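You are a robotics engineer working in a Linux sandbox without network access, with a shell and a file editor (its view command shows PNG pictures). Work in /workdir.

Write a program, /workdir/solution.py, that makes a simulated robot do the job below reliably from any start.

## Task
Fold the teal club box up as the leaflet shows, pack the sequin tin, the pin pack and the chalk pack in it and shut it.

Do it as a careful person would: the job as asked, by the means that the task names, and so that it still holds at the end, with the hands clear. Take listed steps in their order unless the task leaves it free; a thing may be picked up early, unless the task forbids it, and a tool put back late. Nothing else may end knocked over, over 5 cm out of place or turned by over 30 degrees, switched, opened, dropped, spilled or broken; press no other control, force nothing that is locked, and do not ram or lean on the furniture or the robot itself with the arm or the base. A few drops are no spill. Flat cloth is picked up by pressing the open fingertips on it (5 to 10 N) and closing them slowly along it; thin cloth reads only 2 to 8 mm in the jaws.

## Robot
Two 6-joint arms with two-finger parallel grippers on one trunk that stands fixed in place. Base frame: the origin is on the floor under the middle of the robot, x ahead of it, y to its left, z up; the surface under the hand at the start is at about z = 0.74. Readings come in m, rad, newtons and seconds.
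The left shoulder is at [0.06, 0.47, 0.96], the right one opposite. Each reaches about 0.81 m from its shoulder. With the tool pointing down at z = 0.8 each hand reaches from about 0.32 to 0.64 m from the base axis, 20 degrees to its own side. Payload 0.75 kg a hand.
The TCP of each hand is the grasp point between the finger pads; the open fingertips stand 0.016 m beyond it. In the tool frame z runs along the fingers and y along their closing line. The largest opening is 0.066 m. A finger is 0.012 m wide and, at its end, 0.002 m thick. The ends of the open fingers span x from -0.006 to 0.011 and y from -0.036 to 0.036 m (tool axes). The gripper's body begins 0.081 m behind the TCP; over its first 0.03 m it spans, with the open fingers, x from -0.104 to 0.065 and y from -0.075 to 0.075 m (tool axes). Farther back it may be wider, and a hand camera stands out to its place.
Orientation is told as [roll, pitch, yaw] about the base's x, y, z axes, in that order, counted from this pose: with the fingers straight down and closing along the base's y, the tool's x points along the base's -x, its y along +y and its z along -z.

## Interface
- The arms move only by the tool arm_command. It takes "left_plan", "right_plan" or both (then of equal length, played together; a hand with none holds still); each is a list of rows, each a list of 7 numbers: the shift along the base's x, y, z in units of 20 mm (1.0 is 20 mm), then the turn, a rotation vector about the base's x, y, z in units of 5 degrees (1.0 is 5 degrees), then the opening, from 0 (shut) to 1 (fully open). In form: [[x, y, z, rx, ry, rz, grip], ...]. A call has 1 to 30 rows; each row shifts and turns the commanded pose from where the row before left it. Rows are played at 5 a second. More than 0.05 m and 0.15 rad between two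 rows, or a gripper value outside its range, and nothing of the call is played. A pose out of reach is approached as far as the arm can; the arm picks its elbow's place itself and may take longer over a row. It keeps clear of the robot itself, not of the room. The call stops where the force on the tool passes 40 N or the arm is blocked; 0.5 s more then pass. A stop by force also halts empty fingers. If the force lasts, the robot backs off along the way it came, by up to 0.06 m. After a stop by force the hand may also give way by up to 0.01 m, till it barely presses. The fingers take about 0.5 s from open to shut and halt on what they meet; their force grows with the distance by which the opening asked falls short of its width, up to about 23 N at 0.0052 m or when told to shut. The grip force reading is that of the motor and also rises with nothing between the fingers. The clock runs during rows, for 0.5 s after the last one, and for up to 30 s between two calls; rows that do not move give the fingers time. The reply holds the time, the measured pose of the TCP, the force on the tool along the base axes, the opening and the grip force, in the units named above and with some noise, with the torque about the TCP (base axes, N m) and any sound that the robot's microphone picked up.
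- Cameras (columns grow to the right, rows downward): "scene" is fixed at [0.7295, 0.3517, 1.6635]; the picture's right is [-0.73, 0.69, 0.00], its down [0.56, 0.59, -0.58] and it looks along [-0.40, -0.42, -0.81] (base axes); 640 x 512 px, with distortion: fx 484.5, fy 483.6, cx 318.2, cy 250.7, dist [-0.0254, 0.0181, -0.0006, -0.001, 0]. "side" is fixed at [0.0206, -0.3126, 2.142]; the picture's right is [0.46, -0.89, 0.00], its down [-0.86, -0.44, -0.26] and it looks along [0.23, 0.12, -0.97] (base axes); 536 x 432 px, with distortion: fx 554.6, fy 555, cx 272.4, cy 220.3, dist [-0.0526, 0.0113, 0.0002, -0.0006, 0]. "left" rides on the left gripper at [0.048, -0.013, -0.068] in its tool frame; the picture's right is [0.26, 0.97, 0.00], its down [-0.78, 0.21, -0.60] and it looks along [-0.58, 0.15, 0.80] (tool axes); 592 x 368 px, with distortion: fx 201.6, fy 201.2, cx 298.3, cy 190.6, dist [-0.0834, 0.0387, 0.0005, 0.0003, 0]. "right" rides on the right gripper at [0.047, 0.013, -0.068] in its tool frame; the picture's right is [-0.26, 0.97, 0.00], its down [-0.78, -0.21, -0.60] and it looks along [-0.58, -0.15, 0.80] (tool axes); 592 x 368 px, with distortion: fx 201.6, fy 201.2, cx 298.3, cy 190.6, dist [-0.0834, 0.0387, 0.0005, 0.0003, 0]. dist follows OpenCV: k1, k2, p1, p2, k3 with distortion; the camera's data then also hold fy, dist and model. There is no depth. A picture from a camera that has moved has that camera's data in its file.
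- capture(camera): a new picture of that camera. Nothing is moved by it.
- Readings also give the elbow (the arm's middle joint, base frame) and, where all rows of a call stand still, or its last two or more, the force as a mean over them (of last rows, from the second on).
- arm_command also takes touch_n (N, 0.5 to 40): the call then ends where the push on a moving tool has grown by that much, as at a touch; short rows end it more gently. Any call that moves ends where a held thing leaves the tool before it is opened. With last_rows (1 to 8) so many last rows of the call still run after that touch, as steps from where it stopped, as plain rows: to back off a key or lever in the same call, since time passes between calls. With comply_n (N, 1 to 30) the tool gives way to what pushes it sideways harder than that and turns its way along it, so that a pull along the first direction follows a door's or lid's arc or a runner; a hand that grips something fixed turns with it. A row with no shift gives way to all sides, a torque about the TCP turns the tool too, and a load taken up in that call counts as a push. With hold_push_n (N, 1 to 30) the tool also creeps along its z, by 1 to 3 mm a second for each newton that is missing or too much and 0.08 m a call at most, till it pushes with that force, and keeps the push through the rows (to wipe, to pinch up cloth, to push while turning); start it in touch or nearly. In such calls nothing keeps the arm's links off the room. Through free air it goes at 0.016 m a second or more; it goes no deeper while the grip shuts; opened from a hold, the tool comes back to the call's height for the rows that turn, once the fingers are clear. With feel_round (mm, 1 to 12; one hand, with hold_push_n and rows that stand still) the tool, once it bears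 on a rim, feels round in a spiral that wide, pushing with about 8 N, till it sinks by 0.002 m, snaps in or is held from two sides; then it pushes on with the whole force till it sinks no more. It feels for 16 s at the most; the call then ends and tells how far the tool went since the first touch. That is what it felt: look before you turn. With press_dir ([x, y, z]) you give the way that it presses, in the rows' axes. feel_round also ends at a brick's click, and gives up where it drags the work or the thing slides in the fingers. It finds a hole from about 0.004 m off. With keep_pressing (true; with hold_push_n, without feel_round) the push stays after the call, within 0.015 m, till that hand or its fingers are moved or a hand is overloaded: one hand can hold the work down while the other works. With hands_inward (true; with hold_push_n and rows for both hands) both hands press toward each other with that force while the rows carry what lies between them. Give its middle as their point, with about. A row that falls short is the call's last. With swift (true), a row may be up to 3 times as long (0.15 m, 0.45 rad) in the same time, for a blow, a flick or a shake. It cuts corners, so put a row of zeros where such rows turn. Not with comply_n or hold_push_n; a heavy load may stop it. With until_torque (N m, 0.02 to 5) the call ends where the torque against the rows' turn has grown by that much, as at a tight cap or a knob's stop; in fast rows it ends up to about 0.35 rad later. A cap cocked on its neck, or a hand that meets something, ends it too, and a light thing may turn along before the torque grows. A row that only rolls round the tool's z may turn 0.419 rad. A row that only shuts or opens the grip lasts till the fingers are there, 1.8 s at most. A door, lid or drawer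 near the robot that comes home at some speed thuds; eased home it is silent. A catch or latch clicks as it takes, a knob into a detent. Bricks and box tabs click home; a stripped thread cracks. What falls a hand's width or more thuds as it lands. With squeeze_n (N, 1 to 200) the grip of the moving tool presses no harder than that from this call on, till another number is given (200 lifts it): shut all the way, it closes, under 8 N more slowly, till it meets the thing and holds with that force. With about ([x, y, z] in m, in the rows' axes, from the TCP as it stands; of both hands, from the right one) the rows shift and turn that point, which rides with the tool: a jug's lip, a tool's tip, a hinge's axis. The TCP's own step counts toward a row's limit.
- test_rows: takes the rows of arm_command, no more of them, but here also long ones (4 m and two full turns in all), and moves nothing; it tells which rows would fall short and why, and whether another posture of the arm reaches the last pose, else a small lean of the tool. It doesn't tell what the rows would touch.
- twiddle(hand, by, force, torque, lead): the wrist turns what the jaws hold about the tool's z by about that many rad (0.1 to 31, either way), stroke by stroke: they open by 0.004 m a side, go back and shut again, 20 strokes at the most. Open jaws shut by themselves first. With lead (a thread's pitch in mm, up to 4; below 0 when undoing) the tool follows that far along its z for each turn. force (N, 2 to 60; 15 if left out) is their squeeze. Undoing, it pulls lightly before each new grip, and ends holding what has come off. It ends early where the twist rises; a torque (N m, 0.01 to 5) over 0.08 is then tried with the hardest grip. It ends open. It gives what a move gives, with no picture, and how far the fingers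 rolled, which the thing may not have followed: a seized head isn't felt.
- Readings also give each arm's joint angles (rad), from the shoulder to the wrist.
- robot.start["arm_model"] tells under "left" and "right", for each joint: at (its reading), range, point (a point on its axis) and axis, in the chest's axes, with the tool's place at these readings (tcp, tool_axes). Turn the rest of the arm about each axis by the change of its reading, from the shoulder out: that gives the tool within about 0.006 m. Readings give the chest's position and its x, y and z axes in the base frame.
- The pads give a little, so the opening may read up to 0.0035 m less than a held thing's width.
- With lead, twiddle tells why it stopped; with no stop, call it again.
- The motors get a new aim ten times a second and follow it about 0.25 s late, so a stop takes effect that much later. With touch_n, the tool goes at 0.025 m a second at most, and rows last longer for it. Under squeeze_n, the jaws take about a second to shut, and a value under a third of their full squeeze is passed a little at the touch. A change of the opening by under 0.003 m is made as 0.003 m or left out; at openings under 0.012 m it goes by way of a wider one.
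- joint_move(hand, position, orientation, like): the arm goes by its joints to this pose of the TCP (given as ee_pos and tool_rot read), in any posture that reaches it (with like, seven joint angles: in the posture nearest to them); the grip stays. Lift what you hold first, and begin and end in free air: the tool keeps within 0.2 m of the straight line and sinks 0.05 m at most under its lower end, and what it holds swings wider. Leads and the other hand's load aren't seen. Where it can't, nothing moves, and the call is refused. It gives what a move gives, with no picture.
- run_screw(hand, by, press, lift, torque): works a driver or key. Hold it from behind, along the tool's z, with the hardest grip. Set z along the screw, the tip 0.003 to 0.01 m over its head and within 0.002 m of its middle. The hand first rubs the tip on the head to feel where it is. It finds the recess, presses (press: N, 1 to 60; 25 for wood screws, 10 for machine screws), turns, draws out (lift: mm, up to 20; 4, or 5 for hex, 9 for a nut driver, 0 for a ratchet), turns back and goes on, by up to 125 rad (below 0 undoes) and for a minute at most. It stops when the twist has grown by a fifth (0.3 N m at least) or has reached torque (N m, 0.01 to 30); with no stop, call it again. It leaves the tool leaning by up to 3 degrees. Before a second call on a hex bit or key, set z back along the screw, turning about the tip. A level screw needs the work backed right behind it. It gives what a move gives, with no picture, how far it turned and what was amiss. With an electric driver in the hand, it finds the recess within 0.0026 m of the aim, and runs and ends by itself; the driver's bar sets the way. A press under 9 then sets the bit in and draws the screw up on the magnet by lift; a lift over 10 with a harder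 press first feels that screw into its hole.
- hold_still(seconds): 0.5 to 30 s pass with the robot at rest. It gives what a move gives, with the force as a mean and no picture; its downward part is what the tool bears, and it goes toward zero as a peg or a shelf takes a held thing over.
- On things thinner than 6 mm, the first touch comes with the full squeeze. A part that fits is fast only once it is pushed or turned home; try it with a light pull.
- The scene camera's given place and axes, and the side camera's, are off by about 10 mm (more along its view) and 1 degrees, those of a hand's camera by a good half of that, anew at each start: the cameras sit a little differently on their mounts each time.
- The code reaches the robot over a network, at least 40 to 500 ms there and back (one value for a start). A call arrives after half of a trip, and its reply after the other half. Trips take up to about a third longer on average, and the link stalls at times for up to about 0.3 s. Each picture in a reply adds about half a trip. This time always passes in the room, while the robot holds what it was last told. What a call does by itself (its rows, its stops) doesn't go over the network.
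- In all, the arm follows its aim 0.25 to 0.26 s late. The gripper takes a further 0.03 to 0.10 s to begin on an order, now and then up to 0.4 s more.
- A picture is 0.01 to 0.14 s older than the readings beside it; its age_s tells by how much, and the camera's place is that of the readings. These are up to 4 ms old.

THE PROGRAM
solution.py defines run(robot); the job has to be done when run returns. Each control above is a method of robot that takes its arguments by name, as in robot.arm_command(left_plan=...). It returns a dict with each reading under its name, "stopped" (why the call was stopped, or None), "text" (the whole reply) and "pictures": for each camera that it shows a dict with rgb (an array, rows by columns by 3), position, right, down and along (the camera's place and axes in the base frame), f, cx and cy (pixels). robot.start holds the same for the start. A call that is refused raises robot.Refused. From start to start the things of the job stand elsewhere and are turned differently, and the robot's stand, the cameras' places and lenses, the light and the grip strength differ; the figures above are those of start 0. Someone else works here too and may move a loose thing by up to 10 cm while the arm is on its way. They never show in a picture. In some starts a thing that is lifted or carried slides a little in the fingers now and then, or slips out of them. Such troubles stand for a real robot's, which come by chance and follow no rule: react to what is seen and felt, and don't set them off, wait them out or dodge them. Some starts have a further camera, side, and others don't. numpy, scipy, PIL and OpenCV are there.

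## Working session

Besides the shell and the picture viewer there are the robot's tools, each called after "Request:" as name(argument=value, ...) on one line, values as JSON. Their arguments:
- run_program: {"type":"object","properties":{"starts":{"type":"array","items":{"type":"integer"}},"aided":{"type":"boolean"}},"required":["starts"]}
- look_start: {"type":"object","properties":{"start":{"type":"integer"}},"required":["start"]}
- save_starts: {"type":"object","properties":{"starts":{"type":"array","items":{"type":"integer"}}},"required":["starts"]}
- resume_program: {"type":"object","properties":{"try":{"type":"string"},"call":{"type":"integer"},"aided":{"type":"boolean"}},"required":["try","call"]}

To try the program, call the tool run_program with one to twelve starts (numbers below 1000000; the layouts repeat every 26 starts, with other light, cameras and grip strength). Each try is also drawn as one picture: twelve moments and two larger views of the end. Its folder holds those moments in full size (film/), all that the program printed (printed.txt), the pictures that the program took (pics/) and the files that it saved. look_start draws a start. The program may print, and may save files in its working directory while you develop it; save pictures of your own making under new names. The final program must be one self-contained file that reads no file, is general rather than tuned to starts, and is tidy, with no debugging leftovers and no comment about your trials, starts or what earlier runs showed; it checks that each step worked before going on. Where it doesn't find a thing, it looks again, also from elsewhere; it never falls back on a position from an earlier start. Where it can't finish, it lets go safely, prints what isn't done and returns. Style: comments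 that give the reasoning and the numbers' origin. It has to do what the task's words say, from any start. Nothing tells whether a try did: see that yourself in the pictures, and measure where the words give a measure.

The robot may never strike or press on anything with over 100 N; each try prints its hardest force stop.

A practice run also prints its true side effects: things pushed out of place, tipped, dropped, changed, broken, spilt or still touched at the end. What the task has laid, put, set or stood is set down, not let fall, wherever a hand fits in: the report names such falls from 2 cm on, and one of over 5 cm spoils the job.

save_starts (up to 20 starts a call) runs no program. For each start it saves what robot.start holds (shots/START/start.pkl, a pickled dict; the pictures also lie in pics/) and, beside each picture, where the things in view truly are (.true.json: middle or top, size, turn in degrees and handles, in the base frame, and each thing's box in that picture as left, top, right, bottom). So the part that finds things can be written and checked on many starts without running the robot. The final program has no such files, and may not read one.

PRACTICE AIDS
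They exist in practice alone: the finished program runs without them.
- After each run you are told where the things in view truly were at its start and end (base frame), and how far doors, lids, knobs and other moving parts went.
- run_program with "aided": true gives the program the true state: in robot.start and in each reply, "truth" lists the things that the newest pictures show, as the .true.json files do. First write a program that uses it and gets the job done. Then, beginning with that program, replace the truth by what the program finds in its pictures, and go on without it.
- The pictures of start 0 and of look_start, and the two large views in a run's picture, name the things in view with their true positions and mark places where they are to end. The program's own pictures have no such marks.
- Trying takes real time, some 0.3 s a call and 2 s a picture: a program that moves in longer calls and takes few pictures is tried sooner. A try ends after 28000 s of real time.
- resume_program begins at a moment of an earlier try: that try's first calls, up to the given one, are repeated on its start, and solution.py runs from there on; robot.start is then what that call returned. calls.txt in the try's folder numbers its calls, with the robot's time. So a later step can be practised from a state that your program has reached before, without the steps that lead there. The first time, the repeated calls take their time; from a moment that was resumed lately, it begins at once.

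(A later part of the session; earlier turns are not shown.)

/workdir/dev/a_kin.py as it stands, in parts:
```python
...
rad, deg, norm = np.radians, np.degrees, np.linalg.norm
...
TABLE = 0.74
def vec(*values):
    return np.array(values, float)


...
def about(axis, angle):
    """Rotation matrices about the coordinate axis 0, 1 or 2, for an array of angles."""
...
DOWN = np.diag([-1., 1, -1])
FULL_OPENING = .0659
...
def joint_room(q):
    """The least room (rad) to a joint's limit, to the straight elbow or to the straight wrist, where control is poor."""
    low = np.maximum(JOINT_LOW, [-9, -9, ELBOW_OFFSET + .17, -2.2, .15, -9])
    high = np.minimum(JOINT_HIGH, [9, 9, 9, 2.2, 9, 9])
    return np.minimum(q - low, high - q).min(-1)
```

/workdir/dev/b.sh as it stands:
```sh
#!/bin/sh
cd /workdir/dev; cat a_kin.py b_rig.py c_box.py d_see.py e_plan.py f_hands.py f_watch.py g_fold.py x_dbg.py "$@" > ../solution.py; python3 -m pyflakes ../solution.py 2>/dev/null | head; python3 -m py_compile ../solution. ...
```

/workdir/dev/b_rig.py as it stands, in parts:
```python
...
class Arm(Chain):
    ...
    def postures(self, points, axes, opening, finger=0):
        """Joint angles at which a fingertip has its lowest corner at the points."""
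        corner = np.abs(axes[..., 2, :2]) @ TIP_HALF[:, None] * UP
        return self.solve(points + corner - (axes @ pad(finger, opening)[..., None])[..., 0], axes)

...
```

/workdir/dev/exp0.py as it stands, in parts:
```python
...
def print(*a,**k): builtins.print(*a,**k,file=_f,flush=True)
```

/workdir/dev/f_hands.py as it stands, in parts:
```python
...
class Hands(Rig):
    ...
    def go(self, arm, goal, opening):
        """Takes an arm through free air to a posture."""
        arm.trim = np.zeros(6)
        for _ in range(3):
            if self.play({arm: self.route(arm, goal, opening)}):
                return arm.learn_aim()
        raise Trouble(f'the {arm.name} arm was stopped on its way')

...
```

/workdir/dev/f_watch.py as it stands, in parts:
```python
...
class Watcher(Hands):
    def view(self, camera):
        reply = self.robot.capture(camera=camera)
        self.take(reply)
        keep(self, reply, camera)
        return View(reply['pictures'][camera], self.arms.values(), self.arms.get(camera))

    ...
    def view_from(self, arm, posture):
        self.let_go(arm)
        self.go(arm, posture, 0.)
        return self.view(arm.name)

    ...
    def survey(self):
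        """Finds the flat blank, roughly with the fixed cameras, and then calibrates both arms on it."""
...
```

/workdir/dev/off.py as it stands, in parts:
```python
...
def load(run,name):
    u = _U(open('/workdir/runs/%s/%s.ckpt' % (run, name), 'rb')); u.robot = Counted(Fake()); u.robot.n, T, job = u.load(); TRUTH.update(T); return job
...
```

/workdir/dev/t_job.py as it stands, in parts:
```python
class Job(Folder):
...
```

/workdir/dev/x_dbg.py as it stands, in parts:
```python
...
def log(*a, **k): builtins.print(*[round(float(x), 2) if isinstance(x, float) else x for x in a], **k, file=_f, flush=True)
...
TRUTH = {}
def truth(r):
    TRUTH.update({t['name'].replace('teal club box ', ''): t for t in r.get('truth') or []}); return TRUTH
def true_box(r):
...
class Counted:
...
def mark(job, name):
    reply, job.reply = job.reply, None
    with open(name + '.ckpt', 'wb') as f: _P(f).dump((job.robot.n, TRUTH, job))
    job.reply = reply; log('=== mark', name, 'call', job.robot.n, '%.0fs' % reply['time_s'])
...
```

```bash
cd /workdir/dev; cat f_hands.py g_fold.py
```

```text
# ---------------------------------------------------------------- the hands at work

HOLD = 22           # N on the card: the table's friction then takes most of the other hand's push
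SLIDE = 14          # N on the card for sliding it
TABLE_FRICTION = .44
TILTS = 15, 28, 40


class Hands(Rig):
    """Both arms with what is known of the things on the table."""

    def __init__(self, robot):
        super().__init__(robot)
        self.box = None
        self.items = {}
        self.front_hand, self.lid_hand = self.arms['right'], self.arms['left']
        self.holds = {}     # for a hand that presses on the box: its grip

    def obstacles(self):
        return list(self.items.values())

    def clearance(self, arm, path):
        """Row by row, how far a path keeps from everything else."""
        balls, other = arm.balls(path.q, path.opening), self.other(arm)
        gaps = [room_gap(balls), thing_gap(balls, self.obstacles()), balls[..., 2] - TABLE - BALL_RADII]
        if self.box:
            gaps.append(self.box.distance(balls) - BALL_RADII)
        return np.minimum(np.min(gaps, axis=(0, 2)), arm_gap(balls, other.balls(other.q, other.opening)) - .01)

    def home(self, arm):
        """High and to the hand's own side, out of the other hand's and the cameras' way."""
        return arm.postures(vec(.33, -.40, .93) * arm.mirror, DOWN, 0)

    def route(self, arm, goal, opening):
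        """The shortest of some ways round that keeps 25 mm from everything, or else as far as its two ends do."""
        def raised(q, rise, back):
            place, axes = arm.pose(q)
            return arm.solve(place + UP * rise + unit((arm.shoulder - place) * vec(1, 1, 0)) * back, axes)

        start, home = arm.goal.q[-1], self.home(arm)
        detours = [[[]] + [[via] for via in (raised(q, rise, back) for rise in (.04, .09, .16) for back in (0, .06))
                           if joint_room(via) > 0] for q in (start, goal)]
        routes = [[start, *out, *middle, *back, goal] for out in detours[0] for back in detours[1] for middle in ([], [home])]
        paths = sorted((sum((swing(a, b, opening) for a, b in zip(r[1:], r[2:])), swing(r[0], r[1], opening))
                        for r in routes), key=len)
        wanted = min(.025, self.clearance(arm, Path([start, goal], opening)).min() - .002)
        gaps = []
        for path in paths:
            gaps.append(self.clearance(arm, path).min())
            if gaps[-1] >= wanted:
                return path
        if max(gaps) < min(.004, wanted):
            raise Trouble(f'the {arm.name} arm has no free way')
        return paths[np.argmax(gaps)]

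    def go(self, arm, goal, opening):
        """Takes an arm through free air to a posture."""
        arm.trim = np.zeros(6)
        for _ in range(3):
            if self.play({arm: self.route(arm, goal, opening)}):
                return arm.learn_aim()
        raise Trouble(f'the {arm.name} arm was stopped on its way')

    def park(self, *arms):
        for arm in arms or self.arms.values():
            self.let_go(arm)
            if np.abs(arm.goal.q[-1] - self.home(arm)).max() > .01:
                self.go(arm, self.home(arm), arm.goal.opening[-1])

    def approach(self, grip):
        """Brings the hand to the start of its first way; the other hand makes room if it has to."""
        first, other = grip.path(grip.ways[0])[:1], self.other(grip.arm)
        if other not in self.holds and arm_gap(other.balls(other.q, other.opening), grip.swept) < .05:
            self.park(other)
        self.go(grip.arm, first.q[0], first.opening[0])

    def follow(self, grip, way, shift=ZERO):
        """Follows a way and returns how far from its end the fingertip is left. A holding hand pushes back."""
        paths = {grip.arm: grip.path(way, shift)[1:]}
        for arm, hold in self.holds.items():
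            forces = -UP * HOLD - np.array(way.forces[1:]) * vec(.5, .5, 0)
            paths[arm] = Path(np.repeat(arm.goal.q, len(forces), 0), 0., arm.torques(arm.goal.q, forces))
        if not self.play(paths):
            raise Trouble(f'the {grip.arm.name} hand was stopped')
        return grip.tip() - way.points[-1] - shift

    def holding_grips(self, spots, arms, meanwhile):
        """All grips with which a hand can press on one of the spots (panel, x, y) of the box."""
        found = []
        for arm in arms:
            for spot in spots:
                point = self.box.at(*spot) + UP * CARD / 2
                way = Way(self.box, point + UP * .07).to(point + UP * .004, step=.015).to(point).to(force=-UP * HOLD, rows=3)
                found += rated(tip_grips(arm, point, TILTS), [way], self.obstacles(), TIPS, meanwhile)
        return found

    def hold(self, grip):
        if self.holds.get(grip.arm) is grip:
            return
        self.let_go(grip.arm)
        self.approach(grip)
        self.play({grip.arm: grip.path(grip.ways[0])})
        self.holds[grip.arm], grip.place = grip, grip.arm.tip()
        say(self, 'hold', grip.arm)

    def let_go(self, arm):
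        grip = self.holds.pop(arm, None)
        if grip:
            self.play({arm: grip.path(Way(self.box, arm.tip()).by(UP * .002).by(UP * .066, step=.02))})

    def underway(self, pose):
        """The box at every 8 mm or 2.5 degrees of its way to a pose (x, y, yaw)."""
        first = self.box.pose
        change = self.box.change_to(pose)
        return [self.box.changed(dict(zip(('x', 'y', 'yaw'), first + change * share)))
                for share in steps(0, 1, 1 / max(norm(change[:2]) / .008, abs(change[2]) / 2.5, 4))]

    def shift(self, pose):
        """One hand takes a side wall between its jaws and moves the box by it."""
        boxes, grips = self.underway(pose), []
        for sign, wall in (1, 'right side'), (-1, 'left side'):
            for y in (-35, 0, 35):
                points = [box.at(wall, sign * 110, y) for box in boxes]
                down = Way(self.box, points[0] + UP * .07, .03).to(points[0])
                along = down.onward().to(opening=0., rows=4)
                for box, point in zip(boxes[1:], points[1:]):
                    along.to(point, box=box, turn=turn_between(self.box.axes, box.axes))
                up = along.onward().to(rows=2).to(opening=.03, rows=3).by(UP * .07, step=.02)
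                for arm in self.arms.values():
                    grips += rated(wall_grips(arm, self.box.axes[:, 0], range(-40, 41, 10)), [down, along, up], self.obstacles())
        if not grips:
            raise Trouble('no hand reaches a side wall to move the box')
        grip = max(grips, key=lambda grip: grip.merit)
        for arm in self.arms.values():
            self.let_go(arm)
        self.approach(grip)
        for way in grip.ways:
            self.follow(grip, way)
            say(self, 'shift', grip, ['right side', 'left side'])
        self.box = boxes[-1]

    def slide(self, pose, spots):
        """Both hands press on the card and take it to a new place; a fingertip grips the card better than the table does.
        The spots are two lists of (panel, x, y)."""
        boxes = self.underway(pose)
        choices = []
        for arm, places in zip((self.front_hand, self.lid_hand), spots):
            choices.append([])
            for spot in places:
                points = [box.at(*spot, 1.5) for box in boxes]
                down = Way(self.box, points[0] + UP * .07).to(points[0] + UP * .004, step=.015)
                along = down.onward().by(-UP * .004).to(force=-UP * SLIDE, rows=3)
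                for box, point, last in zip(boxes[1:], points[1:], points):
                    along.to(point, (unit(point - last) * TABLE_FRICTION - UP) * SLIDE, box=box)
                along.to(rows=2)
                up = along.onward().by(UP * .002, force=ZERO).by(UP * .06, step=.02)
                choices[-1] += rated(tip_grips(arm, points[0], TILTS), [down, along, up], self.obstacles(), TIPS)
        pair = best_pair(sorted(choices[0], key=lambda grip: -grip.merit)[:20], choices[1])
        if not pair:
            raise Trouble('the hands cannot both reach the box to slide it')
        for arm in self.arms.values():
            self.let_go(arm)
        for grip in pair:
            self.approach(grip)
        for part in range(3):
            self.play({grip.arm: grip.path(grip.ways[part])[1:] for grip in pair})
            [say(self, 'slide', grip) for grip in pair if part == 1]
        self.box = boxes[-1]


# ---------------------------------------------------------------- folding

CREASE_TORQUE = 1.3     # N m that it takes to turn a crease, for each metre of its length


def crease_force(box, crease, point):
    """The push square to the card with which a fingertip at that point keeps a crease turning."""
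    parent, spot, away, _ = PANELS[crease]
    length = np.ptp(OUTLINES[crease] @ away[::-1])
    lever = np.cross(np.cross(box.away(crease), box.inward(crease)), point - box.at(parent, *spot))
    return lever * CREASE_TORQUE * length / (lever @ lever)


def prying_ways(box, crease, edge, top, push, held=None):
    """A flat panel leaves no gap for a finger. So the fingertip pushes against its cut edge and lifts it by friction.
    The push goes toward the place where the blank is held, or the blank would turn about that."""
    foot, out = box.at(*edge, -1.5), box.away(crease)
    aside = ZERO if held is None else ((held - foot) / ((foot - held) @ out) + out) * vec(1, 1, 0)
    down = Way(box, foot + out * .008 + UP * .06, FULL_OPENING).by(-UP * .055)
    touch = down.onward().by(-UP * .005, force=-UP * 4, rows=2).to(foot, -out * 4 - UP * 4, step=.003)
    for forward, downward, rows in (7, 4, 2), (7, 11, 3), (push, 11, 2), (push, 4, 3):
        touch.to(force=(aside - out) * forward - UP * downward, rows=rows)
    lift = touch.onward()
    for angle in steps(0, top, top / 14):
        bent = box.changed({crease: angle})
        point = bent.at(*edge, -1.5)
        lift.to(point, crease_force(bent, crease, point) * min(1, .6 + angle / 10) + (aside - bent.away(crease)) * push, box=bent)
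    lift.to(rows=3)
    off = lift.onward().by(bent.away(crease) * .008, force=ZERO, rows=3)
    return [down, touch, lift, off.to(foot + out * .008 + UP * (point - foot)[2])]


def sweeping_way(box, crease, edge, top, tilt):
    """The pad goes under a raised edge and carries it round; past upright the fingertip presses on the card's face."""
    rest, out = box.state[crease], box.changed({crease: 0}).away(crease)
    rim, down = box.at(*edge, -1.5), leaning(-out, tilt)
    under = min(rim[2] - TABLE - MM, .014)
    way = Way(box, rim + out * .01 + UP * .015, FULL_OPENING).to(rim + out * .008 + down * under, step=.008)
    way.to(rim + down * under, step=.003)
    for angle in steps(rest, top, 4.5):
        bent = box.changed({crease: angle})
        rim = bent.at(*edge, -1.5)
        point = rim + (down if angle < 90 - tilt else -bent.away(crease)) * np.interp(angle, [50, 80], [under, .014])
        turning = crease_force(bent, crease, rim if angle < 90 - tilt else point)
        way.to(point, turning - bent.away(crease) * norm(turning) * np.interp(angle, [20, 60], [1.5, 0]), box=bent)
    return way


def easing_way(way, rest, crease, away=UP * .04):
    """Back along a sweep till the crease is at rest, so that the panel doesn't snap back, and then up."""
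    back = way.onward()
    for box, point in list(zip(way.boxes, way.points))[::-3]:
        if box.state[crease] > rest - 25:
            back.to(point, ZERO, box=box, step=.02)
    return back.by(away, step=.02)


def ear_ways(box, ear, grip=None):
    """A fingertip goes round an ear's upright crease and back. It pushes low down and far out, and sinks all the while:
    higher up, or rising, it would turn the side wall instead. The way stands back by as much as the grip's finger
    sticks out toward the ear."""
    _, (x, y), _, _ = PANELS[ear]
    rest, top = box.state[ear], 160

    def tip(angle, height):
        bent = box.changed({ear: angle})
        point = bent.at(ear, np.sign(x) * 95, y + np.sign(y) * np.interp(angle, [30, 90], [42, 37]), -1.5)
        if grip:
            point = point - bent.inward(ear) * (FINGER_CORNERS * vec(1, grip.finger, 1) @ grip.axes.T @ bent.inward(ear)).max()
        return vec(*point[:2], TABLE + height)

    way = Way(box, tip(rest - 30, .09), .04).by(-UP * .04, step=.015).to(tip(rest - 15, .016))
    for angle in steps(rest - 8, top, 8):
        point, bent = tip(angle, np.interp(angle, [70, top], [.016, .012])), box.changed({ear: angle})
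        way.to(point, crease_force(bent, ear, point) * (angle > rest), box=box.changed({ear: max(angle, rest)}))
    back = way.onward()
    for angle in steps(top, 50, 20)[1:]:
        back.to(tip(angle, np.interp(angle, [80, top], [.007, .012])), ZERO, box=box.changed({ear: max(angle, 80)}), step=.02)
    return [way, back.by(UP * .08, step=.02)]


def rolled(box, angle):
    """The box with its front wall upright and the inner wall turned over it by that angle, on its two creases."""
    top = min(angle * .6, 90)
    return box.changed({'front': 89, 'top': top, 'inner': angle - top})


def rolling_way(box, x):
    """The leading fingertip turns the inner wall over and down while the other one comes down outside the front wall.
    The jaws then close on the two."""
    def tip(bent):
        return bent.at('inner', x, -165, -1.5)

    forward, rest = -box.changed({'front': 0}).away('front'), box.state['top'] + box.state['inner']
    way = Way(box, tip(box) - forward * .035 + UP * .05, .05).by(-UP * .05)
    for angle in steps(box.state['front'] - 8, 88, 5):
        bent = box.changed({'front': angle})
        way.to(tip(bent), crease_force(bent, 'front', tip(bent)) * (angle > box.state['front']), box=bent)
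    outside = rolled(box, 0).at('front', x, -110, -1.5)
    for angle in steps(rest, 148, 7):
        bent = rolled(box, angle)
        gap = (tip(bent) - outside) @ forward
        way.to(tip(bent), crease_force(bent, 'inner', tip(bent)) * (UP if angle > 90 else .85) - bent.away('inner') * np.interp(angle, [30, 60, 100], [0, 2.5, 0]),
               np.interp(angle, [100, 135], [.05, gap + .008]), bent)
    return way.to(vec(*way.points[-1][:2], TABLE + .009), ZERO, step=.004)


def raising_way(box, x):
    """The pad wedges under the lid's far end, where the flap leans out, and carries it up; the hand tilts over with it.
    The two creases share the turn, but the back wall's has the longer lever and takes most of it."""
    out, way = box.axes[:, 1], None
    for angle in steps(box.state['back'], 92, 3):
        bent = box.changed({'back': angle, 'lid': max(box.state['lid'], min(angle * .6, 8 + angle * .1))})
        tilt, rim = np.interp(angle, [10, 80], [35, 50]), bent.at('lid', x, 284, -1.5)
        steep = angle + bent.state['lid'] > 90 - tilt
        point = rim + (-bent.away('lid') if steep else leaning(-out, tilt)) * np.clip((rim[2] - TABLE - .01) * .6, 0, .026)
        force = crease_force(bent, 'back', point if steep else rim) - bent.away('lid') * np.interp(angle, [8, 24], [6, 0])
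        if not way:
            way = Way(box, point + out * .05 + UP * .05, FULL_OPENING).to(point + out * (.012 + .5 * (rim - point)[2]) + UP * .003)
            way.to(point, -out * 6 * (angle < 8), step=.004).to(rows=3)
        way.to(point, force, box=bent, turn=-box.axes[:, 0] * rad(tilt - 35))
    return way


class Folder(Watcher):

    def bring(self, pose):
        """Takes the box to where both hands reach the next steps well."""
        for _ in range(3):
            change = self.box.change_to(pose)
            if norm(change[:2]) < .012 and abs(change[2]) < 3.5:
                return
            if min(self.box.state['left side'], self.box.state['right side']) > 60:
                self.shift(pose)
            else:
                self.slide(pose, [[('base', x, y) for x in (-30, 30) for y in (-30, 20)],
                                  [('lid', x, y) for x in (-35, 35) for y in (170, 230)]])
            self.look()

    def pair_up(self, workers, spots, fit=lambda worker, holder: 0):
        """Picks one of the working grips, sets the other hand on one of the spots to hold the box, and returns the two.
        A hold that is already there is kept if it will do."""
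        meanwhile = workers and [box for way in workers[0].ways for box, *_ in way.samples()]
        holders = self.holding_grips(spots, {self.other(grip.arm) for grip in workers}, meanwhile[::2])
        for grip in self.holds.values():
            holders += rated([grip], grip.ways, self.obstacles(), TIPS, meanwhile)
        pair = best_pair(workers, holders, lambda worker, holder: fit(worker, holder) + .5 * (holder in self.holds.values()))
        if not pair:
            raise Trouble('the hands cannot both reach the box')
        self.let_go(pair[0].arm)
        self.hold(pair[1])
        return pair

    def fold_up(self, crease, edges, spots, top, least, pried=None, press=0):
        """Strokes a panel up to the top angle, again if need be, till it stays at the least angle."""
        for _ in range(5):
            if self.box.state[crease] >= least:
                return
            self.stroke(crease, edges, spots, top, pried or crease, press)
            self.look()
        raise Trouble(f'the {crease} does not stay up')

    def stroke(self, crease, edges, spots, top, pried, press):
        box, tilt = self.box, 8
        out, workers, edge_of = box.changed({crease: 0}).away(crease), [], {}
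        flat = box.at(*edges[0], -1.5)[2] < TABLE + .005
        for edge in edges:
            sweep = sweeping_way(box.changed({pried: 14}) if flat else box, crease, edge, top, tilt)
            ways = prying_ways(box, pried, edge, 40, 12) * int(flat) + [sweep, easing_way(sweep, top * .6, crease)]
            for arm in self.arms.values():
                workers += rated(pad_grips(arm, out, tilt), ways, self.obstacles())
            edge_of |= {grip: edge for grip in workers if grip.ways is ways}

        def fit(worker, holder):
            # A push that is out of line with the hold needs friction that is then missing for the lift.
            line = worker.ways[0].points[0] - holder.ways[0].points[-1]
            return -(np.cross(line, out)[2] / (line @ out) / .3) ** 2
        worker, holder = self.pair_up(workers, spots, fit)
        sweep, ease = worker.ways[-2:]
        names, shift = [crease] + ['top', 'inner'] * (crease == 'front'), ZERO
        self.approach(worker)
        if flat:
            down, touch, lift, off = prying_ways(box, pried, edge_of[worker], 40, 12, holder.ways[0].points[-1])
            self.follow(worker, down)
            miss = self.follow(worker, touch)
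            say(self, 'touch', worker, names)
            shift = out * (miss @ out) + UP * miss[2]
            if norm(shift) < .015:
                miss = self.follow(worker, lift, shift)
                say(self, 'lift', worker, names)
            if miss @ out < -.012:
                return self.follow(worker, Way(box, worker.tip(), FULL_OPENING).by(UP * .06))
            self.follow(worker, off, shift)
        self.follow(worker, sweep.to(force=sweep.forces[-1] + unit(sweep.forces[-1]) * press, rows=3), shift)
        self.take(self.robot.hold_still(seconds=4))
        say(self, 'dwell', worker, names)
        self.follow(worker, ease, shift)

    def fold_side(self, side):
        sign = 1 if side == 'right' else -1
        self.fold_up(side + ' side', [(side + ' side', 134.5 * sign, y) for y in (-55, -28, 0, 28, 55)],
                     [('base', x * sign, y) for x in (-45, -10) for y in (-50, -25, 0, 25, 50)], 154, 83, press=8)

    def square_side(self, side):
        """Pushes a side wall in till its ears stop it. Friction in the crease leaves it wherever other work has pushed
        it out to, up to some 15 degrees."""
        wall, sign, workers = side + ' side', 1 if side == 'right' else -1, []
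        out = self.box.axes[:, 0] * sign
        for y in (-45, 0, 45):
            first, last = (self.box.changed({wall: angle}).at(wall, sign * 124, y, -1.5) for angle in (self.box.state[wall] - 15, 93))
            push = Way(self.box, first + UP * .05, .03).by(-UP * .05).to(last, -out * 4, step=.004).to(rows=2)
            back = push.onward().to(first, ZERO, step=.004).by(UP * .05, step=.02)
            for arm in self.arms.values():
                workers += rated(pad_grips(arm, out, 8, range(-40, 41, 10)), [push, back], self.obstacles())
        worker, holder = self.pair_up(workers, [('base', x, y) for x in (-35, 0, 35) for y in (-30, 10, 50)])
        self.approach(worker)
        for way in worker.ways:
            self.follow(worker, way)
            say(self, 'square', worker, [wall])

    def fold_ear(self, ear):
        box, workers = self.box, []
        ways = ear_ways(box, ear)
        across, along = (unit(box.changed({ear: angle}).inward(ear) * vec(1, 1, 0)) for angle in (0, 90))
        for arm in self.arms.values():
            grips = [Grip(arm, tool_axes(leaning(across, 13) + along * np.tan(rad(lean)), -(across + along * .4) * finger),
                          finger, -abs(lean - 32) * .012) for lean in (0, 10, 20, 32, 40, 46) for finger in (1, -1)]
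            workers += rated(grips, ways, self.obstacles())
        spots = [('base', x, y) for x in (-35, 0, 35) for y in (-45, 0, 45)] + [('back', 0, 105), ('front', 0, -105)]
        worker, holder = self.pair_up(workers, spots, lambda _, grip: -(norm(grip.ways[0].points[-1] - ways[0].points[-1]) / .25) ** 2)
        worker.ways = ear_ways(box, ear, worker)
        self.approach(worker)
        self.follow(worker, worker.ways[0])
        self.take(self.robot.hold_still(seconds=2))
        say(self, 'ear', worker, [ear, PANELS[ear][0]])
        self.follow(worker, worker.ways[1])
        self.look()

    def fold_front(self):
        self.fold_up('front', [('inner', 0, -182.5)], [('base', x, y) for x in (-25, 0, 25) for y in (30, 55)], 100, 35, 'top')

    def roll_over(self):
        box = self.box
        way = rolling_way(box, 0)
        out = box.changed({'front': 0}).away('front')
        workers = rated(pad_grips(self.front_hand, -out, 0), [way], self.obstacles())
        worker, holder = self.pair_up(workers, [('base', x, y) for x in (-25, 0, 25) for y in (30, 55)])
        self.approach(worker)
        self.follow(worker, way)
        self.jaws(worker.arm, 0)
        self.jaws(worker.arm, 0)
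        self.follow(worker, Way(box, worker.tip()).to(force=-UP * 25, rows=5).to(rows=5).to(force=ZERO, rows=2))
        self.jaws(worker.arm, .024)
        presser, strip = Grip(worker.arm, worker.axes), box.at('base', 0, -77.5, 51)
        press = Way(box, presser.tip(), .024).by(UP * .05, step=.02).to(strip + UP * .006, opening=0., rows=2).to(strip, rows=2)
        self.follow(presser, press.to(force=-UP * 18, rows=5).to(rows=2).by(UP * .002, force=ZERO, rows=2).by(UP * .04))
        say(self, 'pressed', worker, ['front', 'top', 'inner'])
        self.look()

    def fold_wing(self, side):
        sign = 1 if side == 'right' else -1
        self.fold_up(side + ' wing', [(side + ' wing', 121 * sign, y) for y in (190, 210, 230, 250)],
                     [('lid', x * sign, y) for x in (-45, -10, 15) for y in (165, 190, 215, 240)], 146, 80)

    def fold_flap(self):
        self.fold_up('flap', [('flap', x, 322) for x in (-40, -20, 0, 20, 40)],
                     [('lid', x, y) for x in (-60, -40, -20, 0, 20, 40, 60) for y in (165, 185)], 112, 50)

    def raise_back(self):
        out, workers = self.box.axes[:, 1], []
        for x in (-12, 0, 12):
            sweep = raising_way(self.box, x)
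            workers += rated(pad_grips(self.lid_hand, out, 35), [sweep, easing_way(sweep, 50, 'back', out * .06)], self.obstacles())
        worker, _ = self.pair_up(workers, [('base', x, y) for x in (-45, -25, 0, 25, 45) for y in (-40, -20, 0)])
        sweep, ease = worker.ways
        self.approach(worker)
        self.follow(worker, sweep)
        self.take(self.robot.hold_still(seconds=4))
        say(self, 'back', worker, ['back', 'lid'])
        self.follow(worker, ease)
        self.park(worker.arm)
        self.look()
```

```bash
cd /workdir/dev; cat x_dbg.py t_job.py t6_shut.py t6_tuck.py t7.py off.py
```

```text
import builtins, pickle, time, os, sys
_f = open('out.txt', 'w')
np.set_printoptions(precision=1, suppress=True, linewidth=220)
def log(*a, **k): builtins.print(*[round(float(x), 2) if isinstance(x, float) else x for x in a], **k, file=_f, flush=True)
def odd(r): return [l[:200] for l in r['text'].split('\n') if not l.startswith(('stops so', 'left_', 'right_', 'chest', 'time', 'left joints', 'right joints'))] or ''
NAMES = {n: n for n in PANELS if n != 'base'} | {'front': 'front wall', 'top': 'wall top', 'inner': 'inner wall', 'back': 'back wall', 'flap': 'lid flap', 'left wing': 'left lid wing', 'right wing': 'right lid wing'}
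TRUTH = {}
def truth(r):
    TRUTH.update({t['name'].replace('teal club box ', ''): t for t in r.get('truth') or []}); return TRUTH
def true_box(r):
    T = truth(r)
    if 'teal club box' not in T: return None
    b = T['teal club box']; now = {t['name'].replace('teal club box ', '') for t in r.get('truth') or []}
    st = {n: T[m]['now'] for n, m in NAMES.items() if m in T} | {'x': b['centre'][0], 'y': b['centre'][1], 'yaw': b['yaw']}
    use = [n for n in NAMES if NAMES[n] in now and PANELS[n][0] == 'base']
    if use:
        def res(x):
            B = Box(st | dict(zip(('x', 'y', 'yaw'), x)))
            return np.concatenate([(B.at(n, *PANELS[n][1]) - T[NAMES[n]]['pivot'])[:2] for n in use] + [x[:2] - b['centre'][:2], [(x[2] - b['yaw']) * .001]])
        st |= dict(zip(('x', 'y', 'yaw'), least_squares(res, [st['x'], st['y'], st['yaw']], x_scale=[.001, .001, 1]).x))
    return Box(st)
def say(rig, tag, arm, names=(), last=[None]):
    finger = getattr(arm, 'finger', 0); arm = getattr(arm, 'arm', arm)
    T = truth(rig.reply); B = true_box(rig.reply) or rig.box; g = arm.goal; tip = pad(finger, g.opening[-1]); loc = lambda p: (p - B.middle) @ B.axes * 1000 + [0, 0, 1.5]
    c = lambda v: ' '.join('%.1f' % x for x in v); now = vec(B.state['x'] * 1000, B.state['y'] * 1000, B.state['yaw'], T.get('teal club box', {}).get('tilt', 0))
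    moved = last[0] is None or np.abs(now - last[0]).max() > 1.4
    if moved: last[0] = now
    log(tag, '%.0fs' % rig.reply['time_s'], arm.name[0], 'tip', c(loc(arm.tip(finger))), '| miss', c(loc(arm.point(arm.q, pad(finger, arm.opening))) - loc(arm.point(g.q[-1], tip))), '| F', ' '.join('%.0f' % x for x in arm.force @ B.axes), '|', c([B.state[n] for n in names]), *(['| box', c(now)] if moved else []), *odd(rig.reply))
class Counted:
    def __init__(self, robot, n=0): self._r, self.n, self.start, self.Refused = robot, n, robot.start, robot.Refused
    def __getattr__(self, k):
        f = getattr(self._r, k)
        def call(**a): self.n += 1; return f(**a)
        return call
class _P(pickle.Pickler):
    def persistent_id(self, o):
        if isinstance(o, type) and globals().get(o.__name__) is o and o.__module__ == __name__: return o.__name__
        if isinstance(o, Counted): return 'robot'
class _U(pickle.Unpickler):
    def persistent_load(self, k): return self.robot if k == 'robot' else globals()[k]
def mark(job, name):
    reply, job.reply = job.reply, None
    with open(name + '.ckpt', 'wb') as f: _P(f).dump((job.robot.n, TRUTH, job))
    job.reply = reply; log('=== mark', name, 'call', job.robot.n, '%.0fs' % reply['time_s'])
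def restore(robot, run, name):
    u = _U(open('/workdir/runs/%s/%s.ckpt' % (run, name), 'rb')); u.robot = Counted(robot); u.robot.n, T, job = u.load(); TRUTH.update(T); job.take(robot.start); return job
REC = []
def record(rig, paths):
    for a in paths: REC.append(dict(arm=a.name, t=rig.reply['time_s'], aim=a.solve(*a.aim), q=a.solve(a.read_place, a.read_axes), goal=a.goal.q[-1] - a.zero, F=a.force, T=vec(*rig.reply[a.name + '_torque']), h=a.heading.copy(), ff=a.goal.torque[-1], doubt=a.aim_doubt.copy(), trim=a.trim.copy()))
    with open('rec.pkl', 'ab') as f: pickle.dump(REC[-len(paths):], f)
def keep(job, reply, camera):
    truth(reply)
    with open('views.pkl', 'ab') as f: pickle.dump(dict(camera=camera, n=getattr(job.robot, 'n', 0), reply={k: v for k, v in reply.items() if k != 'text'}, cal={n: (a.zero, a.mount) for n, a in job.arms.items()}, box=job.box and job.box.state), f)
class Job(Folder):
    def look(self):
        r = {'truth': sum((self.robot.capture(camera=c)['truth'] for c in ('scene', 'side')), [])}; self.box = true_box(r)
        log('box %.0f %.0f %.1f |' % (self.box.state['x'] * 1e3, self.box.state['y'] * 1e3, self.box.state['yaw']), ' '.join('%s %.0f' % (k, v) for k, v in self.box.state.items() if k in PANELS and abs(v) > 1.5))
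def fresh(robot):
    job = Job(Counted(robot)); L, R = job.arms['left'], job.arms['right']; truth(robot.start)
    L.zero=rad([.1,-.1,.1,-1.3,1.1,3.8]); R.zero=rad([-1.1,-.3,.3,3,-.1,-.5])
    for a in (L,R): a.goal=Path(a.q,FULL_OPENING)
    job.park(); job.look(); return job
def run(robot):
    try: main(robot)
    except Trouble as e: log('TROUBLE', e)

def shutway(box,last):
    b0,l0=box.state['back'],box.state['lid']; out=box.axes[:,1]
    A=steps(b0+l0,last,3); back=np.interp(A,[b0+l0,118],[b0,91])
    boxes=[box.changed({'back':b,'lid':a-min(b,90)}) for a,b in zip(A,back)]
    reach=np.interp(A,[50,80,118,160],[30,45,85,90]); tilts=np.interp(A,[50,110,180],[50,50,45])
    pts=[b.at('lid',0,284-r,-3.5) for b,r in zip(boxes,reach)]
    way=Way(box,pts[0]+out*.05+UP*.01).to(pts[0]+out*.01,step=.01)
    for b,p,t in zip(boxes,pts,tilts): way.to(p,crease_force(b,'back' if b.state['back']<90 else 'lid',p),box=b,turn=-box.axes[:,0]*rad(t-50))
    return way
def shutgrips(arm,box): return [Grip(arm,tool_axes(leaning(-box.axes[:,1],50),box.axes[:,0])@about(2,rad(r))) for r in range(0,360,90)]
def stopgrips(arm,box,sign=-1):
    out=box.axes[:,1]*sign; p=box.at('base',0,85*sign,32 if sign<0 else 42); way=Way(box,p+out*.03+UP*.06,FULL_OPENING).to(p+out*.015).to(p+out*(.005 if sign<0 else .006),step=.003).to(rows=2)
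    return rated([Grip(arm,tool_axes(leaning(-out,t),box.axes[:,0]*s),0,-abs(t-40)*.01) for t in (20,30,40,50) for s in (1,-1)],[way],[])
def main(robot):
    job = restore(robot,'055_start23','wings'); L, R = job.arms['left'], job.arms['right']
    job.raise_back(); mark(job,'lid')
    job.bring(vec(.41,-.04,5)); job.park(); job.look(); mark(job,'p4')
    N=['back','lid','flap','right wing','left wing','right back ear','left back ear']
    box=job.box; out=box.axes[:,1]
    sweep=shutway(box,155)
    ws=rated(shutgrips(L,box),[sweep],[]); tg=max(rated(pad_grips(R,-out,15),tuckways(sweep.boxes[-1])[:1],[]),key=lambda g:g.merit)
    for g in ws: gap=arm_gap(g.swept[-1],tg.swept); log(g.axes[2],g.merit,gap*1e3); g.merit+=min(0,(gap-.04)/.02)
    w,h=best_pair(ws,stopgrips(R,box))
    job.approach(h); job.follow(h,h.ways[0]); say(job,'stop',h)
    job.go(L,w.path(sweep).q[0],0.)
    for p in sweep.pieces(12):
        job.follow(w,p); b=p.boxes[-1].state; job.reply['truth']=job.robot.capture(camera='scene')['truth']; say(job,'sweep %.0f %.0f'%(b['back'],b['lid']),w,N)
        if norm(L.force)>16: raise Trouble('jam')
    job.look(); job.w,job.h=w,h; mark(job,'half')
    tuck(job)
def tuckways(box,w=.052,d=28):
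    out=box.axes[:,1]
    def low(a,f,back):
        b=box.changed({'back':back,'lid':180-back-a,'flap':f}); p=b.at('flap',0,282.5+d,-1.5)
        t=deg(np.arcsin((b.at('lid',0,282.5,-1.5)-p)@-b.inward('lid')/w))-a
        return b,p,box.axes[:,0]*rad(t-15)
    a0=180-box.state['back']-box.state['lid']; f0=box.state['flap']; b0=box.state['back']
    b,p,t=low(a0,f0,b0); p=p-b.away('lid')*-.006
    take=Way(box,p-out*.02+UP*.06,w,turn=t).to(p+UP*.012).to(p,step=.004)
    b,p,t=low(a0-4,f0,b0); take.to(p+b.away('lid')*.004,-UP*1.5,turn=t,step=.004).to(rows=2)
    push=take.onward()
    for a,f,k in zip(np.linspace(a0-4,20,10),np.linspace(f0,112,10),np.linspace(b0,87,10)):
        b,p,t=low(a,f,k); push.to(p,out*np.interp(f,[f0,f0+25],[1,3])-UP*1.5,box=b,turn=t)
    push.to(rows=2); down=push.onward()
    for a in steps(20,11.5,1.5):
        b,p,t=low(a,112-(20-a)*.7,87); down.to(p,out*2.5-UP*2.5,box=b,turn=t)
    out_=down.onward().to(vec(*box.at('base',0,-87)[:2],p[2]),-UP*2,step=.004)
    home=out_.onward().to(box.at('base',0,-87,50-w*1000*np.sin(rad(15)+t@box.axes[:,0])),-UP*4,step=.004).to(force=-UP*10,rows=3).to(rows=3)
    up=home.onward().by(UP*.003,force=ZERO,rows=3).by(UP*.02-out*.005,step=.004)
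    return [take,push,down,out_,home,up,up.onward().by(UP*.08-out*.04)]
def tuck(job):
    L,R=job.arms['left'],job.arms['right']; box=job.box; out=box.axes[:,1]; w,h=job.w,job.h
    N=['back','lid','flap','right wing','left wing','right back ear','left back ear']
    def see(tag,g): job.reply['truth']=job.robot.capture(camera='scene')['truth']+job.robot.capture(camera='right')['truth']; say(job,tag,g,N)
    ways=tuckways(box); gs=rated(pad_grips(R,-out,15),ways,[]); log([(g.finger,g.merit,arm_gap(L.balls(L.q,0.),g.swept)) for g in gs])
    g=max(gs,key=lambda g:g.merit)
    job.follow(h,h.ways[0].onward().by(-out*.04+UP*.01).by(-out*.03+UP*.05))
    job.approach=lambda grip: job.go(grip.arm,grip.path(grip.ways[0]).q[0],grip.path(grip.ways[0]).opening[0])
    job.approach(g); job.follow(g,ways[0]); see('take',g)
    job.follow(w,w.ways[0].onward().by(UP*.02+out*.02,force=ZERO).by(out*.07+UP*.02))
    s=max(stopgrips(L,box,1),key=lambda g:g.merit); job.approach(s); job.follow(s,s.ways[0].to(box.at('base',0,89,42),step=.002)); see('stop',s); del job.approach
    job.g,job.s=g,s; mark(job,'taken')
    for n,way in zip('push down out home up away'.split(),ways[1:]): job.follow(g,way); see(n,g)
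    job.follow(s,s.ways[0].onward().by(out*.03).by(UP*.06)); job.park(); job.look()
    job.take(job.robot.hold_still(seconds=20)); job.look()

def shutway(box,last):
    b0,l0=box.state['back'],box.state['lid']; out=box.axes[:,1]
    A=steps(b0+l0,last,3); back=np.interp(A,[b0+l0,118],[b0,91])
    boxes=[box.changed({'back':b,'lid':a-min(b,90)}) for a,b in zip(A,back)]
    reach=np.interp(A,[50,80,118,160],[30,45,85,90]); tilts=np.interp(A,[50,110,180],[50,50,45])
    pts=[b.at('lid',0,284-r,-3.5) for b,r in zip(boxes,reach)]
    way=Way(box,pts[0]+out*.05+UP*.01).to(pts[0]+out*.01,step=.01)
    for b,p,t in zip(boxes,pts,tilts): way.to(p,crease_force(b,'back' if b.state['back']<90 else 'lid',p),box=b,turn=-box.axes[:,0]*rad(t-50))
    return way
def shutgrips(arm,box): return [Grip(arm,tool_axes(leaning(-box.axes[:,1],50),box.axes[:,0])@about(2,rad(r))) for r in range(0,360,90)]
def stopgrips(arm,box,sign=-1):
    out=box.axes[:,1]*sign; p=box.at('base',0,85*sign,32 if sign<0 else 42); way=Way(box,p+out*.03+UP*.06,FULL_OPENING).to(p+out*.015).to(p+out*(.005 if sign<0 else .006),step=.003).to(rows=2)
    return rated([Grip(arm,tool_axes(leaning(-out,t),box.axes[:,0]*s),0,-abs(t-40)*.01) for t in (20,30,40,50) for s in (1,-1)],[way],[])
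def tuckways(box,w=.052,d=28):
    out=box.axes[:,1]
    def low(a,f,back):
        b=box.changed({'back':back,'lid':180-back-a,'flap':f}); p=b.at('flap',0,282.5+d,-1.5)
        t=deg(np.arcsin((b.at('lid',0,282.5,-1.5)-p)@-b.inward('lid')/w))-a
        return b,p,box.axes[:,0]*rad(t-15)
    a0=180-box.state['back']-box.state['lid']; f0=box.state['flap']; b0=box.state['back']
    b,p,t=low(a0,f0,b0); p=p-b.away('lid')*-.006
    take=Way(box,p-out*.02+UP*.06,w,turn=t).to(p+UP*.012).to(p,step=.004)
    b,p,t=low(a0-4,f0,b0); take.to(p+b.away('lid')*.004,-UP*1.5,turn=t,step=.004).to(rows=2)
    push=take.onward()
    for a,f,k in zip(np.linspace(a0-4,20,10),np.linspace(f0,112,10),np.linspace(b0,87,10)):
        b,p,t=low(a,f,k); push.to(p,out*np.interp(f,[f0,f0+25],[1,3])-UP*1.5,box=b,turn=t)
    push.to(rows=2); down=push.onward()
    for a in steps(20,11.5,1.5):
        b,p,t=low(a,112-(20-a)*.7,87); down.to(p,out*2.5-UP*2.5,box=b,turn=t)
    out_=down.onward().to(vec(*box.at('base',0,-87)[:2],p[2]),-UP*2,step=.004)
    home=out_.onward().to(box.at('base',0,-87,50-w*1000*np.sin(rad(15)+t@box.axes[:,0])),-UP*4,step=.004).to(force=-UP*10,rows=3).to(rows=3)
    up=home.onward().by(UP*.003,force=ZERO,rows=3).by(UP*.02-out*.005,step=.004)
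    return [take,push,down,out_,home,up,up.onward().by(UP*.08-out*.04)]

def main(robot):
    job = restore(robot,'058_start23','taken'); L, R = job.arms['left'], job.arms['right']; box=job.box; out=box.axes[:,1]; g,s=job.g,job.s
    N=['back','lid','flap','right wing','left wing','right back ear','left back ear']
    def see(tag,g): job.reply['truth']=job.robot.capture(camera='scene')['truth']+job.robot.capture(camera='right')['truth']; say(job,tag,g,N)
    ways=tuckways(box)
    for n,way in zip('push down'.split(),ways[1:]): job.follow(g,way); see(n,g)
    u=Grip(R,g.axes,-g.finger); p=R.trace(way.points[-1],spin(way.turns[-1])@g.axes,.052,finger=g.finger); up=R.point(p.q[0],pad(u.finger,.052))
    turn=Way(box,up,.052,-UP*2.5,way.turns[-1]).to(turn=box.axes[:,0]*rad(-8-15),opening=.062,rows=8); job.follow(u,turn); see('turn',u)
    home=turn.onward().to(vec(*up[:2],TABLE+.051),-UP*6,step=.003).to(force=-UP*16,rows=3).to(rows=3); job.follow(u,home); see('home',u)
    off=home.onward().by(UP*.003,force=ZERO,rows=3).by(UP*.02,step=.004).by(UP*.06); job.follow(u,off); see('off',u)
    job.follow(s,s.ways[0].onward().by(out*.03).by(UP*.06)); job.park(); job.look()
    job.take(job.robot.hold_still(seconds=30)); job.look()
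def main(robot):
    job = restore(robot,'018_start23','parked'); L, R = job.arms['left'], job.arms['right']; D=[]
    def rec(tag):
        for a in (L,R):
            D.append(dict(tag=tag,arm=a.name,t=job.reply['time_s'],aim=a.solve(*a.aim),q=a.solve(a.read_place,a.read_axes),goal=a.goal.q[-1]-a.zero,F=a.force,T=vec(*job.reply[a.name+'_torque']),h=a.heading.copy(),ff=a.goal.torque[-1],sag=a.sag(a.q)))
        pickle.dump(D,open('d.pkl','wb'))
    for pl,pr,tilt in((vec(.40,.30,TABLE),vec(.44,-.46,TABLE),0),(vec(.565,.17,TABLE),vec(.575,-.27,TABLE),15)):
        G={}
        for a,p in((L,pl),(R,pr)):
            ax=tool_axes(leaning(p-a.shoulder,tilt),vec(0,1,0)); G[a]=(Grip(a,ax),p)
            job.go(a,a.trace(p+UP*.06,ax,0.).q[0],0.); rec('free')
        job.play({a:g.path(Way(None,p+UP*.06).to(p+UP*.01)) for a,(g,p) in G.items()}); rec('free')
        job.take(robot.hold_still(seconds=2)); rec('free')
        job.play({a:g.path(Way(None,p+UP*.01).to(p).to(force=-UP*25,rows=3)) for a,(g,p) in G.items()}); rec('press')
        last=-UP*25
        for F in([0,0,-25],[12,0,-25],[12,0,-25],[-12,0,-25],[0,12,-25],[0,-12,-25],[0,-12,-25],[0,0,-25],[0,0,-12],[0,0,-12],[0,0,-4],[0,0,-12],[0,0,-25]):
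            F=vec(*F); job.play({a:g.path(Way(None,p,force=last).to(force=F,rows=3).to(rows=3)) for a,(g,p) in G.items()}); rec('F'); last=F
            log(F,'|',-L.force,(L.tip()-pl)*1e3,'|',-R.force,(R.tip()-pr)*1e3)
        job.play({a:g.path(Way(None,p).by(UP*.06)) for a,(g,p) in G.items()}); rec('free')
        job.take(robot.hold_still(seconds=2)); rec('free')
import os,sys,pickle
os.chdir('/workdir/dev')
src=''.join(open(f).read() for f in os.environ.get('PARTS','a_kin.py b_rig.py c_box.py d_see.py e_plan.py f_hands.py f_watch.py g_fold.py x_dbg.py t_job.py').split())
exec(src.replace("_f = open('out.txt', 'w')","_f = sys.stdout"))
class Fake:
    Refused=Exception
    def __init__(s,n=23): s.start=pickle.load(open('/workdir/shots/%d/start.pkl'%n,'rb'))
def load(run,name):
    u = _U(open('/workdir/runs/%s/%s.ckpt' % (run, name), 'rb')); u.robot = Counted(Fake()); u.robot.n, T, job = u.load(); TRUTH.update(T); return job
def desc(g):
    z=g.axes[:,2]; p=g.ways[0].points[-1]; q=g.path(g.ways[0]).q[-1]; away=deg(np.arctan2(*(p-g.arm.shoulder)[1::-1]))
    return '%s tilt %.0f head %.0f up_tool %s merit %.2f q %s'%(g.arm.name,deg(np.arccos(-z[2])),deg(np.arctan2(z[1],z[0]))-away,np.round(g.axes[2],2).tolist(),g.merit,deg(q))
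def why(g,ways,bare=FINGERS):
    arm=g.arm
    for i,way in enumerate(ways):
        for box,point,opening,force,turn in way.samples():
            q=arm.postures(point,spin(turn)@g.axes,opening,g.finger); b=arm.balls(q,opening); d=np.where(bare,1,box.distance(b)-BALL_RADII); r=room_gap(b)
            print(i,(point-box.middle)@box.axes*1000,'q',deg(q),'room %.2f'%joint_room(q),'box %.0f@%d'%(d.min()*1e3,d.argmin()),'room %.0f@%d'%(r.min()*1e3,r.argmin()))
```

```bash
cd /workdir/dev; cat > t_survey.py <<'E'
def main(robot):
    t0=time.time(); job=Job(Counted(robot)); truth(robot.start); L,R=job.arms['left'],job.arms['right']
    job.survey(); log('cpu',time.process_time(),'wall',time.time()-t0,'sim',job.reply['time_s'])
    for a in (L,R): log(a.name,deg(a.zero),a.mount[:3]*1e3,deg(a.mount[3:]))
    B=true_box({'truth':sum((job.robot.capture(camera=c)['truth'] for c in ('scene','side') if c in robot.start['pictures']),[])}); log('found',job.box.pose*[1e3,1e3,1],'true',B.pose*[1e3,1e3,1]); mark(job,'surveyed')
    for a in (L,R):
        job.view_from(a,a.postures(vec(.40,-.40,1.03)*a.mirror,DOWN,0))
    for n in 'sequin tin','pin pack','chalk pack':
        t=TRUTH[n]; p=vec(*t['centre'][:2],TABLE+.1); a=L if p[1]>0 else R
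        qs=np.array([a.postures(p,about(2,rad(t['yaw']+k))@DOWN,FULL_OPENING) for k in (0,180)]); q=qs[joint_room(qs).argmax()]
        log(n,t['centre'],t['yaw'],joint_room(qs))
        job.go(a,q,FULL_OPENING); job.view(a.name)
E
./b.sh t_job.py t_survey.py; python3 - <<'E'
import json
d=json.load(open('/workdir/shots/23/pics/000_side.true.json'))
for t in d['things']:
    if 'box' not in t['name']: print(t)
E
```

```text
{'name': 'sequin tin', 'centre': [0.557, -0.383, 0.75], 'size': [0.05, 0.05, 0.02], 'yaw': -59.0, 'tilt': 0, 'foot_top_z': [0.74, 0.76], 'box': [392, 114, 415, 135]}
{'name': 'pin pack', 'centre': [0.311, -0.419, 0.75], 'size': [0.062, 0.042, 0.02], 'yaw': -86.0, 'tilt': 0, 'foot_top_z': [0.74, 0.76], 'box': [409, 215, 439, 235]}
{'name': 'chalk pack', 'centre': [0.303, 0.243, 0.749], 'size': [0.07, 0.036, 0.019], 'yaw': -34.0, 'tilt': 0, 'foot_top_z': [0.74, 0.759], 'box': [136, 217, 153, 234]}
```

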